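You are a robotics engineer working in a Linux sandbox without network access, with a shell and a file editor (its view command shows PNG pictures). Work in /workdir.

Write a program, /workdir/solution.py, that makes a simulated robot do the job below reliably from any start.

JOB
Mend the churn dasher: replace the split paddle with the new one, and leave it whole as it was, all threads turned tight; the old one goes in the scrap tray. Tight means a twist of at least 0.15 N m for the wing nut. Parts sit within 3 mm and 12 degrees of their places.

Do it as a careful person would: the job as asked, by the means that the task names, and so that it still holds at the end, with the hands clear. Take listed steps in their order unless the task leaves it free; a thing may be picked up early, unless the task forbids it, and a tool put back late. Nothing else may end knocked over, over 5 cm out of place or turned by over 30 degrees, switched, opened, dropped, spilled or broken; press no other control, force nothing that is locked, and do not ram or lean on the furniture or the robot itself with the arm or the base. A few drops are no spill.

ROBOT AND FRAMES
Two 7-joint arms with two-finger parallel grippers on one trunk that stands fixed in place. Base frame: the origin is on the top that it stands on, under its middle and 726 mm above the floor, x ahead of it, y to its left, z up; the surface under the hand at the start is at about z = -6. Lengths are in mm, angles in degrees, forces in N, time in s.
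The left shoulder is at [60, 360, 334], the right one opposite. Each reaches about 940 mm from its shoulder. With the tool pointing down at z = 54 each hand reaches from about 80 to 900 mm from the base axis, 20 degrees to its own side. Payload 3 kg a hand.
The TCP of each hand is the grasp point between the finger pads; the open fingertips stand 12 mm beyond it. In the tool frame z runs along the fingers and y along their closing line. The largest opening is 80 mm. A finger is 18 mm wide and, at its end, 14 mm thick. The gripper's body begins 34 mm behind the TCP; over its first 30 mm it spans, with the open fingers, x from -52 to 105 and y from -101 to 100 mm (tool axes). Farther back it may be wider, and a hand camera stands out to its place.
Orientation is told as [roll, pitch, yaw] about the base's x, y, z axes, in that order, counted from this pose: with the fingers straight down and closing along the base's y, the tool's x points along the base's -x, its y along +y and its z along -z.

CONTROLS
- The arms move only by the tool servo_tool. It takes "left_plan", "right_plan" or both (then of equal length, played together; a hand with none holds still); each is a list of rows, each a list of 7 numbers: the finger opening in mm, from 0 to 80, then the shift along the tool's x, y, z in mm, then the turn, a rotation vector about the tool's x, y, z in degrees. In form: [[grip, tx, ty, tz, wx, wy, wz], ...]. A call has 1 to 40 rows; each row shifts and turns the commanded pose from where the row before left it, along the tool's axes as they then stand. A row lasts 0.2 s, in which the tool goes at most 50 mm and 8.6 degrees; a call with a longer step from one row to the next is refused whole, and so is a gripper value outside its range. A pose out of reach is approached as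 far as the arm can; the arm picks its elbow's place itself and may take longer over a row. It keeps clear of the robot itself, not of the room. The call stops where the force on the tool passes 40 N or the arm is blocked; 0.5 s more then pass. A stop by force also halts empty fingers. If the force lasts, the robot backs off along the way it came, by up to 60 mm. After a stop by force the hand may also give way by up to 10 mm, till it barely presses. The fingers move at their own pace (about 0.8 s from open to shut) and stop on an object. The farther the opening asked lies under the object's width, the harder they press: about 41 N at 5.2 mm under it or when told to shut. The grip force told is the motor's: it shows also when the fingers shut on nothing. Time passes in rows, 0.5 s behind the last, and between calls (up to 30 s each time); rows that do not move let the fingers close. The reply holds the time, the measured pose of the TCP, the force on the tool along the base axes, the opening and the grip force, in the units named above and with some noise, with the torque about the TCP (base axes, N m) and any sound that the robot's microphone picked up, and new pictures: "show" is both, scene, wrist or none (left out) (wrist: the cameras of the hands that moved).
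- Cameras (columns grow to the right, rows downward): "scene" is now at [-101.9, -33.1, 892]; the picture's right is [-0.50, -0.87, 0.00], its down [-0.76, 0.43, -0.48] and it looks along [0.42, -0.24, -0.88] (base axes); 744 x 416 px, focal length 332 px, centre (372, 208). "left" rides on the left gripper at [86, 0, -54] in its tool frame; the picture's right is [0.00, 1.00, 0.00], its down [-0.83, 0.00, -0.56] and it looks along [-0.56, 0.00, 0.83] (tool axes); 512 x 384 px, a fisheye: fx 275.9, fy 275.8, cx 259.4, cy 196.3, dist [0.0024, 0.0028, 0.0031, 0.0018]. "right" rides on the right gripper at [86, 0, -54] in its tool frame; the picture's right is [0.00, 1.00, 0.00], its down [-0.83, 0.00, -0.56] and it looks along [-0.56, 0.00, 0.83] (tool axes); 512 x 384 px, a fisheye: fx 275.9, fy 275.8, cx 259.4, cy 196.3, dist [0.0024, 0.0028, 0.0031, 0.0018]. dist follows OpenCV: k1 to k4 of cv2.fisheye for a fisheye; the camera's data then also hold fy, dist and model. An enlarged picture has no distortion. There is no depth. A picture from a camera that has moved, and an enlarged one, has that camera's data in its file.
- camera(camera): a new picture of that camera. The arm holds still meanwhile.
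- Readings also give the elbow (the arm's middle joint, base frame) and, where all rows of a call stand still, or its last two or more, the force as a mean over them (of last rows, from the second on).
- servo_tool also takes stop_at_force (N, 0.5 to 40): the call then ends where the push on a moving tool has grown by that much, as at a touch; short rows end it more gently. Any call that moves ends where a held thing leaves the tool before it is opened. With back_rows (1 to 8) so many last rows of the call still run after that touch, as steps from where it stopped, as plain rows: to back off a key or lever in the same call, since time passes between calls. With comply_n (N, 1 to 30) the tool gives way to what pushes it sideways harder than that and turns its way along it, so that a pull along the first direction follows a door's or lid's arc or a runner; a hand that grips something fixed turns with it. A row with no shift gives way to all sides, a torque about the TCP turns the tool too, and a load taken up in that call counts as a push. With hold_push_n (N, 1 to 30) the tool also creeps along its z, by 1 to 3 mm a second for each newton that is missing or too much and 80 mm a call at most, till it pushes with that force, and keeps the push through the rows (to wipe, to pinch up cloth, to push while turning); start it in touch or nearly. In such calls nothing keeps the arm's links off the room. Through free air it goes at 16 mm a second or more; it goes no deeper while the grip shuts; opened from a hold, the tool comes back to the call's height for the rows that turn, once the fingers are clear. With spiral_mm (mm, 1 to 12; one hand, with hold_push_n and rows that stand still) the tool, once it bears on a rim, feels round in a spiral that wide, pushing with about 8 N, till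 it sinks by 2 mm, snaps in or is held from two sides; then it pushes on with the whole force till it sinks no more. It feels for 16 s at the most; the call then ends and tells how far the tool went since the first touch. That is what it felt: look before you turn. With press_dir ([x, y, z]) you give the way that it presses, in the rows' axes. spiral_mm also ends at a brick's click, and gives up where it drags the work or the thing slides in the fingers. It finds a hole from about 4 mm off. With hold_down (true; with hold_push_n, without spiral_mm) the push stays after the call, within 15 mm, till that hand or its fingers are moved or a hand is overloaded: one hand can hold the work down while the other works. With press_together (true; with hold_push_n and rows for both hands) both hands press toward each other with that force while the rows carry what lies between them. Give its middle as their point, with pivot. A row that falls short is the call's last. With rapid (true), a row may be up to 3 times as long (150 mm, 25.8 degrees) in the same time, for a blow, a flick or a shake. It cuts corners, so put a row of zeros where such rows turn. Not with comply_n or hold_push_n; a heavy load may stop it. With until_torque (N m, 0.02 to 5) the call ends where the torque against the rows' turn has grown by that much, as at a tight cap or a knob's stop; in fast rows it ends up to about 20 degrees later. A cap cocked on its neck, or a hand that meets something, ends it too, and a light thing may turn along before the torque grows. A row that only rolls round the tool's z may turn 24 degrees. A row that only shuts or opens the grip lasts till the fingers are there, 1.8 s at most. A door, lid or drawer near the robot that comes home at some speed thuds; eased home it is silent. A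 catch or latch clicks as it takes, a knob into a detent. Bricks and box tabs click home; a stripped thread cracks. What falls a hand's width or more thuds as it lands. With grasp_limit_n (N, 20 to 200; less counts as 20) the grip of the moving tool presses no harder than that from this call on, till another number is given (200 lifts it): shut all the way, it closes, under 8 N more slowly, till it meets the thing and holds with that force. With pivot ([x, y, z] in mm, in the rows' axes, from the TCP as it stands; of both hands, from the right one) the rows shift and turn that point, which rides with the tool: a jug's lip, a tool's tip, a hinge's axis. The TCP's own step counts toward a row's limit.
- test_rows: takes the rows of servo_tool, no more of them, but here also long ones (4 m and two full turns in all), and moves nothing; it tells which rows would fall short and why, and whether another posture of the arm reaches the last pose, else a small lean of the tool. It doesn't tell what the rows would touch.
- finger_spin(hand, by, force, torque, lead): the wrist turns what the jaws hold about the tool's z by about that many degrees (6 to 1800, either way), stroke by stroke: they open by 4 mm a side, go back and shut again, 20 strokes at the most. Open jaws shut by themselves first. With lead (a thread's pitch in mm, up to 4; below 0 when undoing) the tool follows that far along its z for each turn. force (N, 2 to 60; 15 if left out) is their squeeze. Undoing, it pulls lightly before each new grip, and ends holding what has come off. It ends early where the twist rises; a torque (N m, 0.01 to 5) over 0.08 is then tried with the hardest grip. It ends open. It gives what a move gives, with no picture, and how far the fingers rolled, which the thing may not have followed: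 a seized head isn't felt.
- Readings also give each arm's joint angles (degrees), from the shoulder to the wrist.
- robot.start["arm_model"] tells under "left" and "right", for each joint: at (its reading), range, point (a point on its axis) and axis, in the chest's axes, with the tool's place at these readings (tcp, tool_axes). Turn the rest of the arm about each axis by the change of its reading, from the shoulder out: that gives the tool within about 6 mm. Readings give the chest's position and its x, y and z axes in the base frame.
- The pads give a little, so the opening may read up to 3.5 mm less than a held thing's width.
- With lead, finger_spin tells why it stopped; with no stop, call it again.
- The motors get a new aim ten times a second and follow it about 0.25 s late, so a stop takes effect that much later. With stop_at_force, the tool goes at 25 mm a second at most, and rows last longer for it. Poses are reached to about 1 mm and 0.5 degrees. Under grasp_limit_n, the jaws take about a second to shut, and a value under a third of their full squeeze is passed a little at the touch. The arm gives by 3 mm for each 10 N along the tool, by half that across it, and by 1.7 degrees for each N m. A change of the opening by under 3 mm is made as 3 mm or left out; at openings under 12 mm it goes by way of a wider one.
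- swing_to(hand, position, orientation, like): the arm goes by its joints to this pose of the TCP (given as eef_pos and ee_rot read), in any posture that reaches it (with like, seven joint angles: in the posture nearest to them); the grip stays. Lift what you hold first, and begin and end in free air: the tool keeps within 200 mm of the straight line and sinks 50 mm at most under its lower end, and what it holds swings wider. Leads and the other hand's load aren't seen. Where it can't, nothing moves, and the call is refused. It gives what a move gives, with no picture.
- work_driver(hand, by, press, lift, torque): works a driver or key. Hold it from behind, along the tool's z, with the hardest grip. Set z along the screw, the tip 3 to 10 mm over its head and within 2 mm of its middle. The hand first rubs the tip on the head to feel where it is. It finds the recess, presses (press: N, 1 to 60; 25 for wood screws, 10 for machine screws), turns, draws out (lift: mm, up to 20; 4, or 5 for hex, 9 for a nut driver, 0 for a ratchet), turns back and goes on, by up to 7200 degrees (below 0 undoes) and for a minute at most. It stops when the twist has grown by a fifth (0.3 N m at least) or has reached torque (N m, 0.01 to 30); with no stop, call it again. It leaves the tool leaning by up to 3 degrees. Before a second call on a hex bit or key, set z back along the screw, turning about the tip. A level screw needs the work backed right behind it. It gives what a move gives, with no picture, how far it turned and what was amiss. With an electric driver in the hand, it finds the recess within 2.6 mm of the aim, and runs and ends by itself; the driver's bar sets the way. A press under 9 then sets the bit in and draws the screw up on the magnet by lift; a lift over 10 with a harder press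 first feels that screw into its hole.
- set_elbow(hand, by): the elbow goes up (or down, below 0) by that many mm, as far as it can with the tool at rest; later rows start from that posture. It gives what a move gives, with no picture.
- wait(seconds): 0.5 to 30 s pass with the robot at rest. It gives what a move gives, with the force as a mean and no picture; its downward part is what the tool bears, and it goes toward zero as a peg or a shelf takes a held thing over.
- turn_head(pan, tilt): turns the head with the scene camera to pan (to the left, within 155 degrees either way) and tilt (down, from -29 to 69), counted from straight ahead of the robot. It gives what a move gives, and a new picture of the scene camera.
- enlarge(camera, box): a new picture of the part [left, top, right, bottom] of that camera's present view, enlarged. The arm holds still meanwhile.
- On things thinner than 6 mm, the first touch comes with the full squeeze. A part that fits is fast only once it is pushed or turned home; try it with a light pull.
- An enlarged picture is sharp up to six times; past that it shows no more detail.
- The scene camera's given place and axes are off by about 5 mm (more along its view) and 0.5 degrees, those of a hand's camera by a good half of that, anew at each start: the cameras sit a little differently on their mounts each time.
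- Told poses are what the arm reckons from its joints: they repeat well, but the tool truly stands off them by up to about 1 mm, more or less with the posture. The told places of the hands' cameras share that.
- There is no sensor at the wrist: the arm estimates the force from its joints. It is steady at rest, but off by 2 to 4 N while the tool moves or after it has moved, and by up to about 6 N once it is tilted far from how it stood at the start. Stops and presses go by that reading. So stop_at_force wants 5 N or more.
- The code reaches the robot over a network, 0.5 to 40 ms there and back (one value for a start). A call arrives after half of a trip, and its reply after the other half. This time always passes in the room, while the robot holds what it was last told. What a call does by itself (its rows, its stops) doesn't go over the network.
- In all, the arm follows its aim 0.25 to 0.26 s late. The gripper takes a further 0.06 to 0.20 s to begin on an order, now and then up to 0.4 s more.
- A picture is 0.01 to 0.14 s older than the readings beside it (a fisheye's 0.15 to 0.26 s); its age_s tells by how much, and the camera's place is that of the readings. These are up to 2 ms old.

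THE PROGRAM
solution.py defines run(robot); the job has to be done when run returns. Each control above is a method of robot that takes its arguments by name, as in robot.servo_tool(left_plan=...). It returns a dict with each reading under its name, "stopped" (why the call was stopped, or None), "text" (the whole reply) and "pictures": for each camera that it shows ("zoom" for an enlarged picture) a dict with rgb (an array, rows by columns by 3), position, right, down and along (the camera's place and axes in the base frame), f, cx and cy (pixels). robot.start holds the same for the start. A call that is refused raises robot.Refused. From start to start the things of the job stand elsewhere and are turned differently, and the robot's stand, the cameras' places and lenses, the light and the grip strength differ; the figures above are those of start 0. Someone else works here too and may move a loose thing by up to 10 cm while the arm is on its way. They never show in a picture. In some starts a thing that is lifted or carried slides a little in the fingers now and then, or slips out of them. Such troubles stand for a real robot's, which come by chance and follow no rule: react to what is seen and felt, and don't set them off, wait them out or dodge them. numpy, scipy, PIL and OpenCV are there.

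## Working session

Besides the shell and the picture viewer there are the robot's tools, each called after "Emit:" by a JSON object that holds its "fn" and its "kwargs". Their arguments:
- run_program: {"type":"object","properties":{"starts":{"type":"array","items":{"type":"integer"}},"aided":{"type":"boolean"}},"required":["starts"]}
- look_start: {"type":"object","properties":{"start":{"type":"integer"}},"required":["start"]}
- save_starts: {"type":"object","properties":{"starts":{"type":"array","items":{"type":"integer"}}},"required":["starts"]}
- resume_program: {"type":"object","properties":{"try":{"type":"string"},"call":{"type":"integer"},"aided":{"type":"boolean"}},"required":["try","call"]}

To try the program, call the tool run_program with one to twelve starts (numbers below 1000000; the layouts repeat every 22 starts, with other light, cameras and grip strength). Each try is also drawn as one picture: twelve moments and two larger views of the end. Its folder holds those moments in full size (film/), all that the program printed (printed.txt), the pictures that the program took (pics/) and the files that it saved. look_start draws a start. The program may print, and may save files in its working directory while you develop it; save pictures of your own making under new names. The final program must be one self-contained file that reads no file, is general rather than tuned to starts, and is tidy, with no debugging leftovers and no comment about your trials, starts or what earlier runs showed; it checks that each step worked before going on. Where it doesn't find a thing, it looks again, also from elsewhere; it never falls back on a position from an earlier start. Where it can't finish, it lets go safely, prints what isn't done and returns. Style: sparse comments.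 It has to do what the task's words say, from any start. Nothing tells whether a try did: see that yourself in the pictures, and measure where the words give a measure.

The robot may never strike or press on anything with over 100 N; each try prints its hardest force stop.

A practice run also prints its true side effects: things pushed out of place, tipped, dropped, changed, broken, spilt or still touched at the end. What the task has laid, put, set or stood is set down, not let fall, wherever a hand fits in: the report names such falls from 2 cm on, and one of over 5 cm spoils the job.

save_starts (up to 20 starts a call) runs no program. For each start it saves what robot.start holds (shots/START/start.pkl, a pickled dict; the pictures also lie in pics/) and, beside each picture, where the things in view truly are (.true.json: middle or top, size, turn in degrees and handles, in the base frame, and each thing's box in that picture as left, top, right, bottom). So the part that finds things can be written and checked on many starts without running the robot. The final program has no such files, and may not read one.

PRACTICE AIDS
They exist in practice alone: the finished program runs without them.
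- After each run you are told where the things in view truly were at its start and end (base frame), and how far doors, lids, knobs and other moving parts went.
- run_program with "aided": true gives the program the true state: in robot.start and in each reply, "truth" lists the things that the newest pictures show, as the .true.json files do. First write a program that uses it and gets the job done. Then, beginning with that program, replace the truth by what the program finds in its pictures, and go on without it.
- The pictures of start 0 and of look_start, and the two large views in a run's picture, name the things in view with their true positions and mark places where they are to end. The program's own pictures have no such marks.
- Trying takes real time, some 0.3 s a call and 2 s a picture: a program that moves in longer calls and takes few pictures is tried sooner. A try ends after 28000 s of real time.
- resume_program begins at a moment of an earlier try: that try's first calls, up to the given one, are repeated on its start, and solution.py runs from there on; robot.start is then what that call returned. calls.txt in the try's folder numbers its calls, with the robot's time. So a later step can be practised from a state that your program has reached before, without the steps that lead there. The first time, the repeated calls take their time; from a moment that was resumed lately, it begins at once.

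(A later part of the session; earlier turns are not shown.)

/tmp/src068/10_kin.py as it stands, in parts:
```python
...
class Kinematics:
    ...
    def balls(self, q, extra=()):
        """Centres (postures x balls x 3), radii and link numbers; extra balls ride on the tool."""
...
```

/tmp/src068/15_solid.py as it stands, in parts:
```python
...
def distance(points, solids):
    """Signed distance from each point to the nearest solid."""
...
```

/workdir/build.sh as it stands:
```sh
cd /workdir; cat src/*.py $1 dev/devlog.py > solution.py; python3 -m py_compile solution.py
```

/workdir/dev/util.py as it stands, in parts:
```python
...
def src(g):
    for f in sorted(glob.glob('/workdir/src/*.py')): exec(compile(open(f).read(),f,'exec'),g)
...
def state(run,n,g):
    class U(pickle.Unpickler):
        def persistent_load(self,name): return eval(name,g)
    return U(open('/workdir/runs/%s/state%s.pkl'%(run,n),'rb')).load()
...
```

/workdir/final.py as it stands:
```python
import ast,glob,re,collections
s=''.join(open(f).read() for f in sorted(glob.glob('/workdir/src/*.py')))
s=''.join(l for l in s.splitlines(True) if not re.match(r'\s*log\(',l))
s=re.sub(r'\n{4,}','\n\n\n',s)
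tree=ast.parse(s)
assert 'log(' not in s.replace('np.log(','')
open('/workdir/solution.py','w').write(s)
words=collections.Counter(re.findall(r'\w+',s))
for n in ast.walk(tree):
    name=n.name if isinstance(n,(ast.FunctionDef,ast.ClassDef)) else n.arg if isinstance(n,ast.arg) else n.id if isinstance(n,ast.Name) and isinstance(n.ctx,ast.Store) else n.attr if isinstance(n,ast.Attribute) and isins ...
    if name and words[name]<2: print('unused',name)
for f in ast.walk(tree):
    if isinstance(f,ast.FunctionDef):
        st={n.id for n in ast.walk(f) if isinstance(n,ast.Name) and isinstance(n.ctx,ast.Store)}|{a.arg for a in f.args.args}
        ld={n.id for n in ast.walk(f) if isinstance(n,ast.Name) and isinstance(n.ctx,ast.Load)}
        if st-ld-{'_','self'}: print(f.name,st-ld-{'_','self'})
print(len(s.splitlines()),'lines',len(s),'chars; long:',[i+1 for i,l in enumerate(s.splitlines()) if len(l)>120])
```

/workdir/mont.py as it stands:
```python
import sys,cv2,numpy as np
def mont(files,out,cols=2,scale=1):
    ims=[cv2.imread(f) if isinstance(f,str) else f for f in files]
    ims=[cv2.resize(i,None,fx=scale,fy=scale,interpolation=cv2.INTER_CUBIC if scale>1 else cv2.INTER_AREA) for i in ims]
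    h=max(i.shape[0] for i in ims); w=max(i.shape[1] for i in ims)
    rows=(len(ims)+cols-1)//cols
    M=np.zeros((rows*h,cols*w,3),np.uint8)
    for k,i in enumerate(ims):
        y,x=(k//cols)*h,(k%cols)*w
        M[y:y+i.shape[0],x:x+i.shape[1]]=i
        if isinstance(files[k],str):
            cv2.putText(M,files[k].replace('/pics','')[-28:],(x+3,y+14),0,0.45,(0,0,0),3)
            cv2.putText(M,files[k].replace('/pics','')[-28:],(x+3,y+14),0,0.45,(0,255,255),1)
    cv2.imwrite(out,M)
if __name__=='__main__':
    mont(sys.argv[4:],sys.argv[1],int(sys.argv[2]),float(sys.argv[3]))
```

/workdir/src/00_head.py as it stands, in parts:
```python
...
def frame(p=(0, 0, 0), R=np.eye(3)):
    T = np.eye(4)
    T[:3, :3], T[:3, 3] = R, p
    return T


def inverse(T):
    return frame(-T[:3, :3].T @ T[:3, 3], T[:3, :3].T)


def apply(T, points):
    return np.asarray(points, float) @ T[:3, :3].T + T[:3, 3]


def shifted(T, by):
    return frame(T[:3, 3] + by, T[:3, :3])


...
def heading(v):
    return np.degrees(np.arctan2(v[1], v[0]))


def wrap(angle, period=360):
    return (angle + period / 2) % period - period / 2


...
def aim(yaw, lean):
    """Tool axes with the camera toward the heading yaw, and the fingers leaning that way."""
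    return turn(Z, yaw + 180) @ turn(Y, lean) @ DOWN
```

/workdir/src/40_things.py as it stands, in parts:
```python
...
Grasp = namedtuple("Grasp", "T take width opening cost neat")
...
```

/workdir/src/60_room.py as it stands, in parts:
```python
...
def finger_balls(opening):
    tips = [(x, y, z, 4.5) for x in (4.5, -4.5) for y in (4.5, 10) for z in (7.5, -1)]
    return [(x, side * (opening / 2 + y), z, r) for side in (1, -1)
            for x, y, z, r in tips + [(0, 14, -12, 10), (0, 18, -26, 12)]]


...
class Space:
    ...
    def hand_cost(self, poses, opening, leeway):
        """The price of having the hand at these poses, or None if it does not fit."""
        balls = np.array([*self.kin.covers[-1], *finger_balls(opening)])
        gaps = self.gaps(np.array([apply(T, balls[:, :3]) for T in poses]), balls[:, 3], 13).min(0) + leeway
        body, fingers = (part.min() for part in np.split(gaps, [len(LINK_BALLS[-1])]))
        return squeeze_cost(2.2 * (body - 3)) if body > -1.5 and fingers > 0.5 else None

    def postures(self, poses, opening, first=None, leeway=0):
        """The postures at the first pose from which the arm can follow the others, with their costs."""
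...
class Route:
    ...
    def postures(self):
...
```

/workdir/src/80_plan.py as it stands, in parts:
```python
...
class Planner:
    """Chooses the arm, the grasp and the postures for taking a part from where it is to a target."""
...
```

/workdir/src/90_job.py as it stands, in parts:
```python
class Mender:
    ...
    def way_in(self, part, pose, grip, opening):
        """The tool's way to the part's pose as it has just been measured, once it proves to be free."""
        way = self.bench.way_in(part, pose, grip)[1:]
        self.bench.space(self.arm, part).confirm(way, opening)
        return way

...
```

Emit:
{"fn": "resume_program", "kwargs": {"try": "087_start3001", "call": 106, "aided": true}}

```text
start 3001: the program crashed; ended at 182 s after 3 calls; force stops 0; side effects: none; picture: runs/094_start3001/film.png
truly, at the start (base frame, mm): paddle middle [173.0, 37.0, 15.0], turned 43.0 degrees; spacer middle [287.0, 274.0, 120.0], turned -97.0 degrees; paddle middle [287.0, 274.0, 145.0], turned -7.0 degrees; brass collar middle [287.0, 274.0, 167.0], turned -97.0 degrees; wing nut middle [287.0, 274.0, 181.0], turned -97.0 degrees; split paddle middle [287.0, 274.0, 95.0], turned -97.0 degrees; dash scrap top [116.0, -168.0, 1.0], turned -113.0 degrees; leaflet middle [560.0, -64.0, 130.0], turned -107.0 degrees
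truly, at the end (base frame, mm): paddle middle [173.0, 37.0, 15.0], turned 43.0 degrees; spacer middle [287.0, 274.0, 120.0], turned -97.0 degrees; paddle middle [287.0, 274.0, 145.0], turned -7.0 degrees; brass collar middle [287.0, 274.0, 167.0], turned -97.0 degrees; wing nut middle [287.0, 274.0, 187.0], turned 36.0 degrees; split paddle middle [287.0, 274.0, 95.0], turned -97.0 degrees; dash scrap top [116.0, -168.0, 1.0], turned -113.0 degrees; leaflet middle [560.0, -64.0, 130.0], turned -107.0 degrees
most recent call last):
  File "<frozen runpy>", line 203, in _run_module_as_main
  File "<frozen runpy>", line 88, in _run_code
  File "solution.py", line 1944, in run
    _run(Spy(robot))
    ~~~~^^^^^^^^^^^^
  File "solution.py", line 1880, in run
    robot.start.setdefault("arm_model", {"left": {"at": [-15.98, -27.73, -2.45, 125.55, -1.15, 82.16, -18.0], "range": [[-164.0, 164.0], [-99.0, 99.0], [-164.0, 164.0], [6.0, 174.0], [-164.0, 164.0], [-33.0, 179.0], [-209.0, 119.0]], "point": [[60.0, 360.0, 0.0], [60.0, 360.0, 0.0], [-81.4, 319.5, 279.7], [-12.2, 343.0, 318.1], [359.8, 465.6, 347.4], [359.8, 465.6, 347.4], [443.5, 492.7, 240.4]], "axis": [[0.0, 0.0, -1.0], [-0.2753, 0.9613, 0.0], [0.4473, 0.1281, -0.8851], [-0.3115, 0.9501, -0.0199], [-0.9422, -0.306, 0.1364], [-0.3089, 0.9511, -0.0001], [0.0, 0.0001, 1.0]], "slides": [false, false, false, false, false, false, false], "tcp": [443.5, 492.7, 140.4], "tool_axes": [[-1.0, 0.0001, 0.0], [0.0001, 1.0, -0.0001], [0.0, -0.0001, -1.0]]}, "right": {"at": [0.27, -8.1, -0.22, 119.29, -0.07, 68.81, 0.05], "range": [[-164.0, 164.0], [-99.0, 99.0], [-164.0, 164.0], [6.0, 174.0], [-164.0, 164.0], [-33.0, 179.0], [-209.0, 119.0]], "point": [[60.0, -360.0, 0.0], [60.0, -360.0, 0.0], [15.5, -360.2, 312.9], [97.1, -360.1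, 324.5], [485.0, -359.8, 262.6], [485.0, -359.8, 262.6], [573.0, -359.7, 155.6]], "axis": [[0.0, 0.0, 1.0], [-0.0047, 1.0, 0.0], [-0.1409, -0.0007, 0.99], [-0.0009, 1.0, 0.0005], [0.9324, 0.001, -0.3615], [-0.0013, 1.0, -0.0005], [-0.0001, -0.0005, -1.0]], "slides": [false, false, false, false, false, false, false], "tcp": [573.0, -359.8, 55.6], "tool_axes": [[-1.0, -0.0004, 0.0001], [-0.0004, 1.0, -0.0005], [-0.0001, -0.0005, -1.0]]}})
                                                                                                                                                                                                                                                                                                                                                                                                                                                                                                                                                                                                                 ^^^^^
NameError: name 'false' is not defined. Did you mean: 'False'?
```

```bash
cd /workdir && f=$(ls -d runs/094*)/log.txt; grep -v truth $f | grep -v " swing " | sed -n 1,32p | cut -c1-170; grep "twist\|final rise" $f; python3 final.py; md5sum solution.py
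```

```text
   0.0 #3 cpu 0.46
unused run
1843 lines 89841 chars; long: []
f1cbccb3714809c44fbcf40b5253e434  solution.py
```

```bash
cd /workdir && sed -i 's/false/False/g' dev/e74.py && sh build.sh dev/e74.py
```

```text
(no output)
```

Emit:
{"fn": "resume_program", "kwargs": {"try": "087_start3001", "call": 106, "aided": true}}

```text
start 3001: the program ran to its end; ended at 835 s after 495 calls; force stops 0; side effects: none; picture: runs/095_start3001/film.png
truly, at the start (base frame, mm): paddle middle [173.0, 37.0, 15.0], turned 43.0 degrees; spacer middle [287.0, 274.0, 120.0], turned -97.0 degrees; paddle middle [287.0, 274.0, 145.0], turned -7.0 degrees; brass collar middle [287.0, 274.0, 167.0], turned -97.0 degrees; wing nut middle [287.0, 274.0, 181.0], turned -97.0 degrees; split paddle middle [287.0, 274.0, 95.0], turned -97.0 degrees; dash scrap top [116.0, -168.0, 1.0], turned -113.0 degrees; leaflet middle [560.0, -64.0, 130.0], turned -107.0 degrees
truly, at the end (base frame, mm): paddle middle [288.0, 274.0, 95.0], turned -96.0 degrees; spacer middle [151.0, 263.0, 4.0], turned 141.0 degrees; paddle middle [323.0, -17.0, 15.0], turned 38.0 degrees; brass collar middle [431.0, 254.0, 1.0], turned -150.0 degrees; wing nut middle [377.0, 91.0, 7.0], turned 39.0 degrees; split paddle middle [123.0, -151.0, 19.0], turned 66.0 degrees; dash scrap top [116.0, -168.0, 1.0], turned -113.0 degrees
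Trying again: the wing nut does not give.
Trying again: the new paddle slipped out of the fingers.
Trying again: the spacer slipped out of the fingers.
Trying again: no hand can bring the spacer to its place.
Trying again: no hand can bring the spacer to its place.
Trying again: no hand can bring the spacer to its place.
Trying again: no hand can bring the spacer to its place.
Trying again: no hand can bring the spacer to its place.
Trying again: no hand can bring the spacer to its place.
Trying again: no hand can bring the spacer to its place.
Trying again: no hand can bring the spacer to its place.
Trying again: no hand can bring the spacer to its place.
Trying again: no hand can bring the spacer to its place.
Trying again: no hand can bring the spacer to its place.
Trying again: no hand can bring the spacer to its place.
Trying again: no hand can bring the spacer to its place.
Trying again: no hand can bring the spacer to its place.
Trying again: no hand can bring the spacer to its place.
Trying again: no hand can bring the spacer to its place.
Trying again: no hand can bring the spacer to its place.
Trying again: no hand can bring the spacer to its place.
Trying again: no hand can bring the spacer to its place.
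Trying again: no hand can bring the spacer to its place.
Trying again: no hand can bring the spacer to its place.
Trying again: no hand can bring the spacer to its place.
Stopped: no hand can bring the spacer to its place. Not done: fit the spacer, fit the upper paddle, fit the brass collar, fit the wing nut, tighten the wing nut, check the dasher.
```

```bash
cd /workdir && f=$(ls -d runs/095*)/log.txt; grep -v truth $f | grep -v " swing " | sed -n 1,32p | cut -c1-170; grep "twist\|final rise" $f; python3 final.py; md5sum solution.py
```

```text
 196.5 #10 survey 0.26 0.86 0.79 0.47 0.66 0.97
 200.0 #12 dasher [142.23  28.79   0.  ] 0.18
 200.0 #13 dasher [284.67 274.     0.  ] 0.66
 208.5 #15 spot new paddle scene [170.23  34.69   0.  ] [0. 0. 1.] 0.87
 214.5 #18 calibrate right 0.87 [ 1.54  0.82 -0.37]
 220.1 #22 locate 0.66 [287.02 274.06  -1.95] -96.46
 221.6 #24 locate 0.67 [287.   274.13  -2.08] -96.48
 234.5 #27 shaft 0.52 [287.22 274.11  -2.18] -96.42 3
 234.5 #27 tip 0.0 [0. 0. 0.]
 234.5 #27 nut 0.74 [ -0.08   0.11 179.32] 36.49
 238.2 #30 at nut 5.82 [0.58 0.19 0.36]
 240.1 #31 gripped 15.2 [0.58 0.19 0.36]
 241.3 #32 STOP servo_tool stopped in row 4 (right hand): the torque grew by the amount asked; the commanded pose is now the measured one
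 243.7 #34 SETBACK the wing nut does not give
 247.8 #38 shaft 0.71 [287.18 273.9   -2.24] -96.45 3
 247.8 #38 tip 0.0 [0. 0. 0.]
 247.8 #38 nut 0.77 [ -0.03   0.01 179.41] 34.74
 251.4 #41 at nut 5.91 [-0.18  0.1   0.03]
 253.3 #42 gripped 15.0 [ 0.02 -0.2  -0.07]
 254.3 #43 pull 4.4 [-0.2  1.4 -0.9]
 256.9 #45 plan wing nut 2.16 right [ 0.  0. 14.] -1.0 [377.33  91.13  -2.24]
 261.5 #49 near/far 0.76 0.78
 261.5 #49 held wing nut 0.76 [-0.03  0.33 -0.33] [ 0.   -0.26 -0.84]
 267.6 #52 lowered True [-0.75 -0.73 -0.49] [1.6 1.6 2.6]
 273.2 #56 sight wing nut 0.62 [ 0.76  0.4  -0.99] 3.11
 273.2 #56 plan brass collar 4.18 right [ 0.  0. 15.] -0.71 [431.33 253.13  -2.24]
 280.3 #61 shaft 0.66 [286.75 273.96  -2.24] -96.41 2
 280.3 #61 tip 0.85 [ 0.08 -0.09  0.01]
 283.3 #64 shaft 0.64 [286.77 274.18  -2.24] -96.41 2
 283.3 #64 tip 0.72 [ 0.19 -0.12  0.04]
 289.6 #68 gripped 21.4 [0.54 0.24 0.1 ]
 295.2 #73 near/far 0.83 0.83
unused run
1843 lines 89841 chars; long: []
f1cbccb3714809c44fbcf40b5253e434  solution.py
```

```bash
cd /workdir && grep -v truth runs/095_start3001/log.txt | grep -A14 "spacer slipped" | cut -c1-170; grep -v truth runs/095_start3001/log.txt | grep -B8 "spacer slipped" | cut -c1-170; ls runs/095_start3001 | head -8
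```

```text
 536.0 #230 SETBACK the spacer slipped out of the fingers
 538.6 #234 spot spacer right [150.1  262.66  -2.41] [0. 0. 1.] 0.52
 540.4 #236 spot spacer right [-57.25 197.2    9.54] [-1.  0.  0.] 0.36
 542.2 #238 spot spacer right [212.32 947.34  -2.41] [0. 0. 1.] 0.08
 544.0 #240 spot spacer right [ 38.5  988.16   9.54] [-1.  0.  0.] 0.37
 545.7 #242 spot spacer right [-627.22   31.77    9.54] [-1.  0.  0.] 0.04
 548.5 #243 swing right [ 28.09  29.19  47.13 113.41  13.1   46.09  15.57] 0.17 0.67 [ 28.   29.2  47.2 113.5  13.1  46.   15.4]
 550.5 #244 swing right [ 30.48  30.19  48.66 112.21 -18.7   49.77 -36.16] 0.34 0.91 [ 30.2  30.3  49.  112.2 -19.   49.8 -36. ]
 551.6 #245 swing right [ 32.89  32.97  47.08 112.36 -32.11  48.56 -52.5 ] 0.34 1.31 [ 33.1  33.1  46.9 112.1 -32.4  48.9 -52.5]
 554.1 #249 spot spacer right [151.37 263.16  -2.41] [0. 0. 1.] 0.7
 554.1 #249 SETBACK no hand can bring the spacer to its place
 559.5 #253 spot spacer right [151.35 263.17  -2.41] [0. 0. 1.] 0.69
 561.6 #254 swing right [ 26.3   45.86  59.03 107.14 -46.62  58.31 -60.9 ] 1.13 5.5 [ 27.1  44.9  57.9 107.2 -45.7  57.7 -61.4]
 562.6 #255 swing right [ 19.49  58.71  71.16 102.17 -60.94  67.71 -69.5 ] 2.24 10.52 [ 20.6  56.8  69.3 102.  -58.7  66.4 -70.5]
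 565.1 #259 spot spacer right [150.93 263.25  -2.41] [0. 0. 1.] 0.61
 517.3 #216 swing right [ 22.79  30.84  53.45 129.83  33.56  20.23 -16.86] 0.64 2.14 [ 23.4  30.7  53.  129.7  34.2  20.3 -17.1]
 519.5 #217 swing right [ 26.77  36.9   52.66 133.38  61.59  16.28  47.  ] 0.4 2.73 [ 26.4  37.3  52.9 133.3  61.7  16.2  46.9]
 521.4 #220 sight spacer 0.77 [ 0.32  0.11 -0.  ] 0.0
 524.6 #223 sight spacer 0.8 [-0.02  0.03 -0.24] 0.0
 530.1 #227 gripped 21.8 [ 0.25 -0.15 -0.04]
 534.9 #229 swing right [ 23.03  23.3   51.94 124.6   52.86  36.19  62.93] 0.64 1.97 [ 23.6  23.   51.3 124.6  53.5  36.3  62.6]
 536.0 #230 STOP swing_to stopped (right hand): the held thing left the tool; the commanded pose is now the measured one
 536.0 #230 SOUND heard: thud
 536.0 #230 SETBACK the spacer slipped out of the fingers
calls.txt
film
film.png
fits.pkl
log.txt
pics
printed.txt
solution.py
```

```bash
cd /workdir/dev && cat > t86.py <<'EOF'
from util import *
src(globals())
def pinches(self,leans):
        points, found = apply(self.pose, self.shape.points), []
        axis = self.pose[:3, 0 if abs(self.pose[2, 0]) < 0.7 else 2]
        for yaw, (lean,back,h), x in product(range(0, 360, 15), leans, (0, 33, -33) if self.size > 60 else [0]):
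            centre = apply(self.pose, self.middle + x * X)
            centre[2] = max(points[:, 2].max() - 10, points[:, 2].min() + h)
            T = frame(centre, aim(heading(axis) + yaw, lean))@frame(-back*Z)
            local = apply(inverse(T), points)
            across = local[abs(local[:, 0]) < 13, 1]
            if len(across) and np.ptp(across) < 60 and local[:, 2].min() > -32:
                T = inverse(self.pose) @ T @ frame((across.min() + across.max()) / 2 * Y)
                found.append(Grasp(T, T, np.ptp(across), np.ptp(across) + 14, abs(wrap(yaw, 90)) / 10, False))
        return found
m=state('095_start3001',249,globals()); b=m.bench; part=b.whole[1]
part.pose=frame((151.3,263.2,b.table))
P=Planner(b,part)
for L in ((48,0,15),(48,5,12),(52,3,13),(55,4,13),(58,4,14),(60,5,15)):
    best=[];hc=0
    for g in pinches(part,[L]):
        poses=b.way_in(part,part.pose,g.take)
        for a in b.arms:
            hc+=P.spaces[a].hand_cost(poses,g.opening,0) is not None
            c=P.spaces[a].postures(poses,g.opening)[1]
            if len(c): best.append((round(float(c.min()),1),a.name))
    print(L,hc,sorted(best)[:3])
    T=frame((151.3,263.2,b.table+L[2]),aim(133,L[0]))@frame(-L[1]*Z)
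    S=P.spaces[b.arms[1]]; balls=np.array([*S.kin.covers[-1],*finger_balls(38)])
    for s in S.solids:
        d=(distance(np.array([apply(shifted(T,r*Z),balls[:,:3]) for r in (0,30,70)]),[s])-balls[:,3]).min(0)
        if d.min()<3: print('   ',d.min().round(1),balls[d.argmin()],s[0][:3,3].round(),s[1])
EOF
python3 t86.py
```

```text
(48, 0, 15) 0 []
    -4.5 [  0.  84. -51.  21.] [287. 274.  19.] [58. 35. 21.]
    -29.1 [  0.  78. -76.  26.] [287. 274.  32.] [56.  56.  34.5]
    -24.1 [  0.  78. -76.  26.] [287. 274.  57.] [58.  58.   4.5]
    3.0 [  0.  78. -76.  26.] [287. 274.  72.] [11.  11.   5.5]
    2.1 [-4.5 23.5  7.5  4.5] [   0.    0. -451.] [3000.         3000.          448.79669551]
    -16.6 [ 92.   0. -63.  20.] [ 14. 360.  72.] [153.5 114.   82.5]
(48, 5, 12) 0 []
    -6.8 [  0.  84. -51.  21.] [287. 274.  19.] [58. 35. 21.]
    -28.8 [  0.  78. -76.  26.] [287. 274.  32.] [56.  56.  34.5]
    -23.8 [  0.  78. -76.  26.] [287. 274.  57.] [58.  58.   4.5]
    0.4 [  0.  78. -76.  26.] [287. 274.  72.] [11.  11.   5.5]
    0.9 [  0.  78. -76.  26.] [287. 274.  95.] [ 9.9  9.9 18. ]
    2.5 [-4.5 23.5  7.5  4.5] [   0.    0. -451.] [3000.         3000.          448.79669551]
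    -12.9 [ 92.   0. -63.  20.] [ 14. 360.  72.] [153.5 114.   82.5]
(52, 3, 13) 0 []
    -8.9 [  0.  84. -51.  21.] [287. 274.  19.] [58. 35. 21.]
    -33.4 [  0.  78. -76.  26.] [287. 274.  32.] [56.  56.  34.5]
    -28.4 [  0.  78. -76.  26.] [287. 274.  57.] [58.  58.   4.5]
    0.0 [  0.  78. -76.  26.] [287. 274.  72.] [11.  11.   5.5]
    -0.6 [  0.  78. -76.  26.] [287. 274.  95.] [ 9.9  9.9 18. ]
    2.2 [-4.5 23.5  7.5  4.5] [   0.    0. -451.] [3000.         3000.          448.79669551]
    -6.5 [ 92.   0. -63.  20.] [ 14. 360.  72.] [153.5 114.   82.5]
(55, 4, 13) 0 []
    -11.2 [  0.  84. -51.  21.] [287. 274.  19.] [58. 35. 21.]
    -36.1 [  0.  78. -76.  26.] [287. 274.  32.] [56.  56.  34.5]
    -29.9 [  0.  78. -76.  26.] [287. 274.  57.] [58.  58.   4.5]
    -1.3 [  0.  78. -76.  26.] [287. 274.  72.] [11.  11.   5.5]
    2.8 [  0.  78. -76.  26.] [287. 274.  95.] [46.  4. 18.]
    -3.1 [  0.  78. -76.  26.] [287. 274.  95.] [ 9.9  9.9 18. ]
    0.6 [-34.   0. -63.  23.] [   0.    0. -451.] [3000.         3000.          448.79669551]
    0.3 [ 92.   0. -63.  20.] [ 14. 360.  72.] [153.5 114.   82.5]
(58, 4, 14) 0 []
    -12.7 [  0.  84. -51.  21.] [287. 274.  19.] [58. 35. 21.]
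    2.0 [  0.  78. -76.  26.] [282. 233.  24.] [41.  7. 16.]
    -38.6 [  0.  78. -76.  26.] [287. 274.  32.] [56.  56.  34.5]
    -27.4 [  0.  78. -76.  26.] [287. 274.  57.] [58.  58.   4.5]
    -3.3 [  0.  78. -76.  26.] [287. 274.  72.] [11.  11.   5.5]
    1.8 [  0.  78. -76.  26.] [287. 274. 118.] [ 4.   4.  40.7]
    1.0 [  0.  78. -76.  26.] [287. 274.  95.] [46.  4. 18.]
    -4.8 [  0.  78. -76.  26.] [287. 274.  95.] [ 9.9  9.9 18. ]
    -2.3 [-34.   0. -63.  23.] [   0.    0. -451.] [3000.         3000.          448.79669551]
(60, 5, 15) 0 []
    -14.1 [  0.  84. -51.  21.] [287. 274.  19.] [58. 35. 21.]
    0.0 [  0.  78. -76.  26.] [282. 233.  24.] [41.  7. 16.]
    -39.5 [  0.  78. -76.  26.] [287. 274.  32.] [56.  56.  34.5]
    -26.5 [  0.  78. -76.  26.] [287. 274.  57.] [58.  58.   4.5]
    -4.6 [  0.  78. -76.  26.] [287. 274.  72.] [11.  11.   5.5]
    0.6 [  0.  78. -76.  26.] [287. 274. 118.] [ 4.   4.  40.7]
    -0.7 [  0.  78. -76.  26.] [287. 274.  95.] [46.  4. 18.]
    -6.4 [  0.  78. -76.  26.] [287. 274.  95.] [ 9.9  9.9 18. ]
    -3.4 [-34.   0. -63.  23.] [   0.    0. -451.] [3000.         3000.          448.79669551]
```

```bash
cd /workdir && python3 final.py && md5sum solution.py && cp solution.py /tmp/final_096.py && diff /tmp/final_087.py solution.py
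```

```text
unused run
1843 lines 89841 chars; long: []
f1cbccb3714809c44fbcf40b5253e434  solution.py
1777a1778
>         """A nut that has bound at the end of the thread may need only a pull."""
1779c1780,1781
<         if arm.roll(angle, until_torque=2.5):
---
>         free = self.fumbles and rise > 5 and self.comes_off()
>         if not free and arm.roll(angle, until_torque=0.8 if rise > 5 else 2.5):
1781c1783
<         if rise > 3.5 and self.comes_off():
---
>         if free or rise > 3.5 and self.comes_off():
```

Emit:
{"fn": "run_program", "kwargs": {"starts": [3012,3013,3014,3015,3016,3017,3018,3019,3020,3021,3022]}}

```text
start 3012: the program ran to its end; ended at 725 s after 468 calls; force stops 0; side effects: none; picture: runs/096_start3012/film.png
truly, at the start (base frame, mm): paddle middle [218.0, -118.0, 18.0], turned -70.0 degrees; spacer middle [258.0, 163.0, 123.0], turned -94.0 degrees; paddle middle [258.0, 163.0, 147.0], turned -4.0 degrees; brass collar middle [258.0, 163.0, 169.0], turned -94.0 degrees; wing nut middle [258.0, 163.0, 183.0], turned -94.0 degrees; split paddle middle [258.0, 163.0, 98.0], turned -94.0 degrees; dash scrap top [354.0, -335.0, 4.0], turned -63.0 degrees; leaflet middle [556.0, 38.0, 132.0], turned -81.0 degrees
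truly, at the end (base frame, mm): paddle middle [258.0, 163.0, 98.0], turned -97.0 degrees; spacer middle [259.0, 164.0, 123.0], turned -93.0 degrees; paddle middle [258.0, 163.0, 147.0], turned -10.0 degrees; brass collar middle [258.0, 163.0, 169.0], turned -83.0 degrees; wing nut middle [258.0, 163.0, 183.0], turned -40.0 degrees; split paddle middle [362.0, -352.0, 22.0], turned -63.0 degrees; dash scrap top [354.0, -335.0, 4.0], turned -63.0 degrees
Trying again: the wing nut slipped out of the fingers.
The dasher is mended and the split paddle is in the scrap tray.

start 3013: the program ran to its end; ended at 709 s after 471 calls; force stops 0; side effects: none; picture: runs/096_start3013/film.png
truly, at the start (base frame, mm): paddle middle [107.0, 36.0, 18.0], turned -8.0 degrees; paddle middle [70.0, -153.0, 148.0], turned 178.0 degrees; brass collar middle [70.0, -153.0, 170.0], turned 88.0 degrees; wing nut middle [70.0, -153.0, 184.0], turned 88.0 degrees; split paddle middle [70.0, -153.0, 98.0], turned 88.0 degrees; dash scrap top [216.0, 279.0, 4.0], turned 85.0 degrees
truly, at the end (base frame, mm): paddle middle [71.0, -153.0, 98.0], turned 85.0 degrees; spacer middle [70.0, -154.0, 123.0], turned 91.0 degrees; paddle middle [70.0, -154.0, 148.0], turned 174.0 degrees; brass collar middle [70.0, -153.0, 170.0], turned 57.0 degrees; wing nut middle [70.0, -153.0, 183.0], turned -157.0 degrees; split paddle middle [215.0, 279.0, 22.0], turned -60.0 degrees; dash scrap top [217.0, 279.0, 4.0], turned 85.0 degrees
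Trying again: the left arm fell short.
Trying again: the left arm does not keep to its way.
The dasher is mended and the split paddle is in the scrap tray.

start 3014: the program ran to its end; ended at 794 s after 533 calls; force stops 0; side effects: none; picture: runs/096_start3014/film.png
truly, at the start (base frame, mm): paddle middle [309.0, -261.0, 16.0], turned -102.0 degrees; spacer middle [147.0, -93.0, 120.0], turned -40.0 degrees; paddle middle [147.0, -93.0, 145.0], turned 50.0 degrees; brass collar middle [147.0, -93.0, 167.0], turned -40.0 degrees; wing nut middle [147.0, -93.0, 181.0], turned -40.0 degrees; split paddle middle [147.0, -93.0, 95.0], turned -40.0 degrees; dash scrap top [531.0, -424.0, 2.0], turned -14.0 degrees; leaflet middle [522.0, -99.0, 130.0], turned -34.0 degrees; scrap tray middle [531.0, -424.0, 15.0], turned -14.0 degrees
truly, at the end (base frame, mm): paddle middle [147.0, -94.0, 96.0], turned -40.0 degrees; paddle middle [147.0, -93.0, 145.0], turned 54.0 degrees; brass collar middle [147.0, -93.0, 167.0], turned -49.0 degrees; wing nut middle [147.0, -93.0, 181.0], turned -170.0 degrees; split paddle middle [529.0, -424.0, 20.0], turned 166.0 degrees; dash scrap top [531.0, -424.0, 2.0], turned -14.0 degrees
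Trying again: the left arm has no room to go on from here.
Trying again: the upper paddle is not where it was.
The dasher is mended and the split paddle is in the scrap tray.

start 3015: the program ran to its end; ended at 1472 s after 818 calls; force stops 0; side effects: none; picture: runs/096_start3015/film.png
truly, at the start (base frame, mm): paddle middle [47.0, 131.0, 16.0], turned -125.0 degrees; spacer middle [328.0, 351.0, 121.0], turned -128.0 degrees; paddle middle [328.0, 351.0, 146.0], turned -38.0 degrees; brass collar middle [328.0, 351.0, 168.0], turned -128.0 degrees; wing nut middle [328.0, 351.0, 182.0], turned -128.0 degrees; split paddle middle [328.0, 351.0, 96.0], turned -128.0 degrees; dash scrap top [63.0, -138.0, 2.0], turned -122.0 degrees; leaflet middle [479.0, 60.0, 131.0], turned -108.0 degrees
truly, at the end (base frame, mm): paddle middle [328.0, 351.0, 96.0], turned -128.0 degrees; spacer middle [328.0, 352.0, 121.0], turned -135.0 degrees; paddle middle [328.0, 351.0, 146.0], turned -34.0 degrees; brass collar middle [329.0, 351.0, 168.0], turned 117.0 degrees; wing nut middle [425.0, 263.0, 6.0], turned -89.0 degrees; split paddle middle [64.0, -138.0, 20.0], turned 58.0 degrees; dash scrap top [63.0, -138.0, 2.0], turned -122.0 degrees
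Trying again: the wing nut slipped out of the fingers.
Trying again: the right arm does not keep to its way.
Trying again: the new paddle slipped out of the fingers.
Trying again: the right arm has no room to go on from here.
Trying again: the upper paddle slipped out of the fingers.
Trying again: the wing nut is not where it was.
Trying again: the wing nut found no footing.
Trying again: the wing nut found no footing.
Trying again: the wing nut found no footing.
Trying again: the wing nut slipped out of the fingers.
Trying again: the wing nut slipped out of the fingers.
Trying again: no hand can bring the wing nut to its place.
Trying again: no hand can bring the wing nut to its place.
Trying again: no hand can bring the wing nut to its place.
Trying again: no hand can bring the wing nut to its place.
Trying again: no hand can bring the wing nut to its place.
Trying again: no hand can bring the wing nut to its place.
Trying again: no hand can bring the wing nut to its place.
Trying again: no hand can bring the wing nut to its place.
Trying again: no hand can bring the wing nut to its place.
Trying again: no hand can bring the wing nut to its place.
Trying again: no hand can bring the wing nut to its place.
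Trying again: no hand can bring the wing nut to its place.
Trying again: no hand can bring the wing nut to its place.
Trying again: no hand can bring the wing nut to its place.
Stopped: no hand can bring the wing nut to its place. Not done: fit the wing nut, tighten the wing nut, check the dasher.

start 3016: the program ran to its end; ended at 897 s after 592 calls; force stops 0; side effects: none; picture: runs/096_start3016/film.png
truly, at the start (base frame, mm): paddle middle [246.0, -361.0, 13.0], turned 55.0 degrees; spacer middle [110.0, -88.0, 118.0], turned -39.0 degrees; paddle middle [110.0, -88.0, 143.0], turned 51.0 degrees; brass collar middle [110.0, -88.0, 165.0], turned -39.0 degrees; wing nut middle [110.0, -88.0, 179.0], turned -39.0 degrees; split paddle middle [110.0, -88.0, 93.0], turned -39.0 degrees; dash scrap top [452.0, -523.0, -1.0], turned -14.0 degrees; leaflet middle [536.0, -160.0, 128.0], turned -40.0 degrees
truly, at the end (base frame, mm): paddle middle [110.0, -88.0, 93.0], turned -40.0 degrees; spacer middle [110.0, -89.0, 118.0], turned -71.0 degrees; paddle middle [110.0, -89.0, 143.0], turned 49.0 degrees; brass collar middle [110.0, -88.0, 165.0], turned -8.0 degrees; wing nut middle [110.0, -88.0, 179.0], turned 40.0 degrees; split paddle middle [452.0, -523.0, 17.0], turned -14.0 degrees; dash scrap top [452.0, -523.0, -1.0], turned -14.0 degrees
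Trying again: the right arm does not keep to its way.
Trying again: the right arm does not keep to its way.
Trying again: the new paddle is not where it was.
Trying again: the brass collar slipped out of the fingers.
The dasher is mended and the split paddle is in the scrap tray.

start 3017: the program ran to its end; ended at 699 s after 467 calls; force stops 0; side effects: none; picture: runs/096_start3017/film.png
truly, at the start (base frame, mm): paddle middle [265.0, -57.0, 12.0], turned 109.0 degrees; spacer middle [124.0, -107.0, 117.0], turned -41.0 degrees; paddle middle [124.0, -107.0, 142.0], turned 49.0 degrees; brass collar middle [124.0, -107.0, 164.0], turned -41.0 degrees; wing nut middle [124.0, -107.0, 178.0], turned -41.0 degrees; split paddle middle [124.0, -107.0, 92.0], turned -41.0 degrees; dash scrap top [543.0, -389.0, -2.0], turned -32.0 degrees; leaflet middle [569.0, -18.0, 126.0], turned -53.0 degrees
truly, at the end (base frame, mm): paddle middle [125.0, -107.0, 92.0], turned 139.0 degrees; spacer middle [125.0, -106.0, 117.0], turned -33.0 degrees; paddle middle [124.0, -107.0, 142.0], turned 52.0 degrees; brass collar middle [124.0, -107.0, 164.0], turned -42.0 degrees; wing nut middle [124.0, -107.0, 178.0], turned -169.0 degrees; split paddle middle [527.0, -380.0, 16.0], turned 148.0 degrees; dash scrap top [543.0, -389.0, -2.0], turned -32.0 degrees
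Trying again: the upper paddle slipped out of the fingers.
Trying again: the left arm has no room to go on from here.
Trying again: the wing nut is not where it was.
The dasher is mended and the split paddle is in the scrap tray.

start 3018: the program ran to its end; ended at 786 s after 518 calls; force stops 0; side effects: none; picture: runs/096_start3018/film.png
truly, at the start (base frame, mm): paddle middle [361.0, 248.0, 9.0], turned 119.0 degrees; spacer middle [353.0, 399.0, 114.0], turned -128.0 degrees; paddle middle [353.0, 399.0, 139.0], turned -38.0 degrees; brass collar middle [353.0, 399.0, 161.0], turned -128.0 degrees; wing nut middle [353.0, 399.0, 175.0], turned -128.0 degrees; split paddle middle [353.0, 399.0, 89.0], turned -128.0 degrees; dash scrap top [235.0, 138.0, -5.0], turned -100.0 degrees; leaflet middle [510.0, 74.0, 124.0], turned -114.0 degrees
truly, at the end (base frame, mm): paddle middle [353.0, 399.0, 89.0], turned -130.0 degrees; spacer middle [353.0, 398.0, 114.0], turned -131.0 degrees; paddle middle [353.0, 399.0, 139.0], turned -39.0 degrees; brass collar middle [353.0, 399.0, 161.0], turned -140.0 degrees; wing nut middle [353.0, 399.0, 175.0], turned 71.0 degrees; split paddle middle [235.0, 138.0, 13.0], turned 79.0 degrees; dash scrap top [235.0, 138.0, -5.0], turned -100.0 degrees
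Trying again: the left arm does not keep to its way.
The dasher is mended and the split paddle is in the scrap tray.

start 3019: the program ran to its end; ended at 650 s after 426 calls; force stops 0; side effects: none; picture: runs/096_start3019/film.png
truly, at the start (base frame, mm): paddle middle [182.0, -57.0, 15.0], turned -147.0 degrees; spacer middle [242.0, 121.0, 120.0], turned -94.0 degrees; paddle middle [242.0, 121.0, 145.0], turned -4.0 degrees; brass collar middle [242.0, 121.0, 167.0], turned -94.0 degrees; wing nut middle [242.0, 121.0, 181.0], turned -94.0 degrees; split paddle middle [242.0, 121.0, 95.0], turned -94.0 degrees; dash scrap top [300.0, -348.0, 1.0], turned -110.0 degrees; leaflet middle [538.0, -223.0, 129.0], turned -102.0 degrees
truly, at the end (base frame, mm): paddle middle [242.0, 121.0, 95.0], turned -95.0 degrees; spacer middle [242.0, 121.0, 120.0], turned -98.0 degrees; paddle middle [242.0, 121.0, 145.0], turned -4.0 degrees; brass collar middle [242.0, 121.0, 166.0], turned -111.0 degrees; wing nut middle [242.0, 121.0, 180.0], turned 106.0 degrees; split paddle middle [306.0, -330.0, 19.0], turned -108.0 degrees; dash scrap top [300.0, -348.0, 1.0], turned -110.0 degrees
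The dasher is mended and the split paddle is in the scrap tray.

start 3020: the program ran to its end; ended at 724 s after 483 calls; force stops 0; side effects: none; picture: runs/096_start3020/film.png
truly, at the start (base frame, mm): paddle middle [570.0, 290.0, 11.0], turned 160.0 degrees; spacer middle [753.0, 395.0, 116.0], turned -135.0 degrees; paddle middle [753.0, 395.0, 141.0], turned -45.0 degrees; brass collar middle [753.0, 395.0, 163.0], turned -135.0 degrees; wing nut middle [753.0, 395.0, 177.0], turned -135.0 degrees; split paddle middle [753.0, 395.0, 91.0], turned -135.0 degrees; dash scrap top [467.0, 50.0, -3.0], turned -118.0 degrees
truly, at the end (base frame, mm): paddle middle [753.0, 395.0, 91.0], turned 44.0 degrees; spacer middle [753.0, 395.0, 116.0], turned -30.0 degrees; paddle middle [753.0, 395.0, 141.0], turned -46.0 degrees; brass collar middle [753.0, 396.0, 162.0], turned -150.0 degrees; wing nut middle [753.0, 395.0, 176.0], turned 13.0 degrees; split paddle middle [467.0, 51.0, 15.0], turned -119.0 degrees; dash scrap top [467.0, 50.0, -3.0], turned -118.0 degrees
Trying again: the spacer is not where it was.
The dasher is mended and the split paddle is in the scrap tray.

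start 3021: the program ran to its end; ended at 736 s after 476 calls; force stops 0; side effects: none; picture: runs/096_start3021/film.png
truly, at the start (base frame, mm): paddle middle [178.0, 185.0, 13.0], turned -130.0 degrees; spacer middle [275.0, 367.0, 117.0], turned -93.0 degrees; paddle middle [275.0, 367.0, 142.0], turned -3.0 degrees; brass collar middle [275.0, 367.0, 164.0], turned -93.0 degrees; wing nut middle [275.0, 367.0, 178.0], turned -93.0 degrees; split paddle middle [275.0, 367.0, 92.0], turned -93.0 degrees; dash scrap top [150.0, -114.0, -1.0], turned -80.0 degrees; leaflet middle [563.0, 97.0, 127.0], turned -85.0 degrees
truly, at the end (base frame, mm): paddle middle [275.0, 367.0, 93.0], turned -93.0 degrees; spacer middle [275.0, 367.0, 117.0], turned 167.0 degrees; paddle middle [275.0, 367.0, 142.0], turned 1.0 degrees; brass collar middle [275.0, 367.0, 164.0], turned -123.0 degrees; wing nut middle [275.0, 367.0, 178.0], turned -147.0 degrees; split paddle middle [150.0, -113.0, 17.0], turned 101.0 degrees; dash scrap top [150.0, -114.0, -1.0], turned -80.0 degrees
Trying again: the split paddle slipped out of the fingers.
The dasher is mended and the split paddle is in the scrap tray.

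start 3022: the program ran to its end; ended at 979 s after 648 calls; force stops 0; side effects: none; picture: runs/096_start3022/film.png
truly, at the start (base frame, mm): paddle middle [363.0, 231.0, 8.0], turned -111.0 degrees; spacer middle [242.0, 414.0, 113.0], turned -88.0 degrees; paddle middle [242.0, 414.0, 138.0], turned 2.0 degrees; brass collar middle [242.0, 414.0, 160.0], turned -88.0 degrees; wing nut middle [242.0, 414.0, 174.0], turned -88.0 degrees; split paddle middle [242.0, 414.0, 88.0], turned -88.0 degrees; dash scrap top [216.0, -168.0, -6.0], turned -76.0 degrees; leaflet middle [560.0, 235.0, 123.0], turned -75.0 degrees
truly, at the end (base frame, mm): paddle middle [242.0, 414.0, 88.0], turned 90.0 degrees; spacer middle [243.0, 414.0, 113.0], turned -91.0 degrees; paddle middle [242.0, 414.0, 138.0], turned 1.0 degrees; brass collar middle [243.0, 414.0, 160.0], turned 168.0 degrees; wing nut middle [242.0, 414.0, 174.0], turned -176.0 degrees; split paddle middle [217.0, -167.0, 12.0], turned -76.0 degrees; dash scrap top [216.0, -168.0, -6.0], turned -76.0 degrees
Trying again: the brass collar slipped out of the fingers.
Trying again: the new paddle slipped out of the fingers.
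Trying again: the new paddle is not where it was.
Trying again: the new paddle slipped out of the fingers.
Trying again: the brass collar slipped out of the fingers.
The dasher is mended and the split paddle is in the scrap tray.
```

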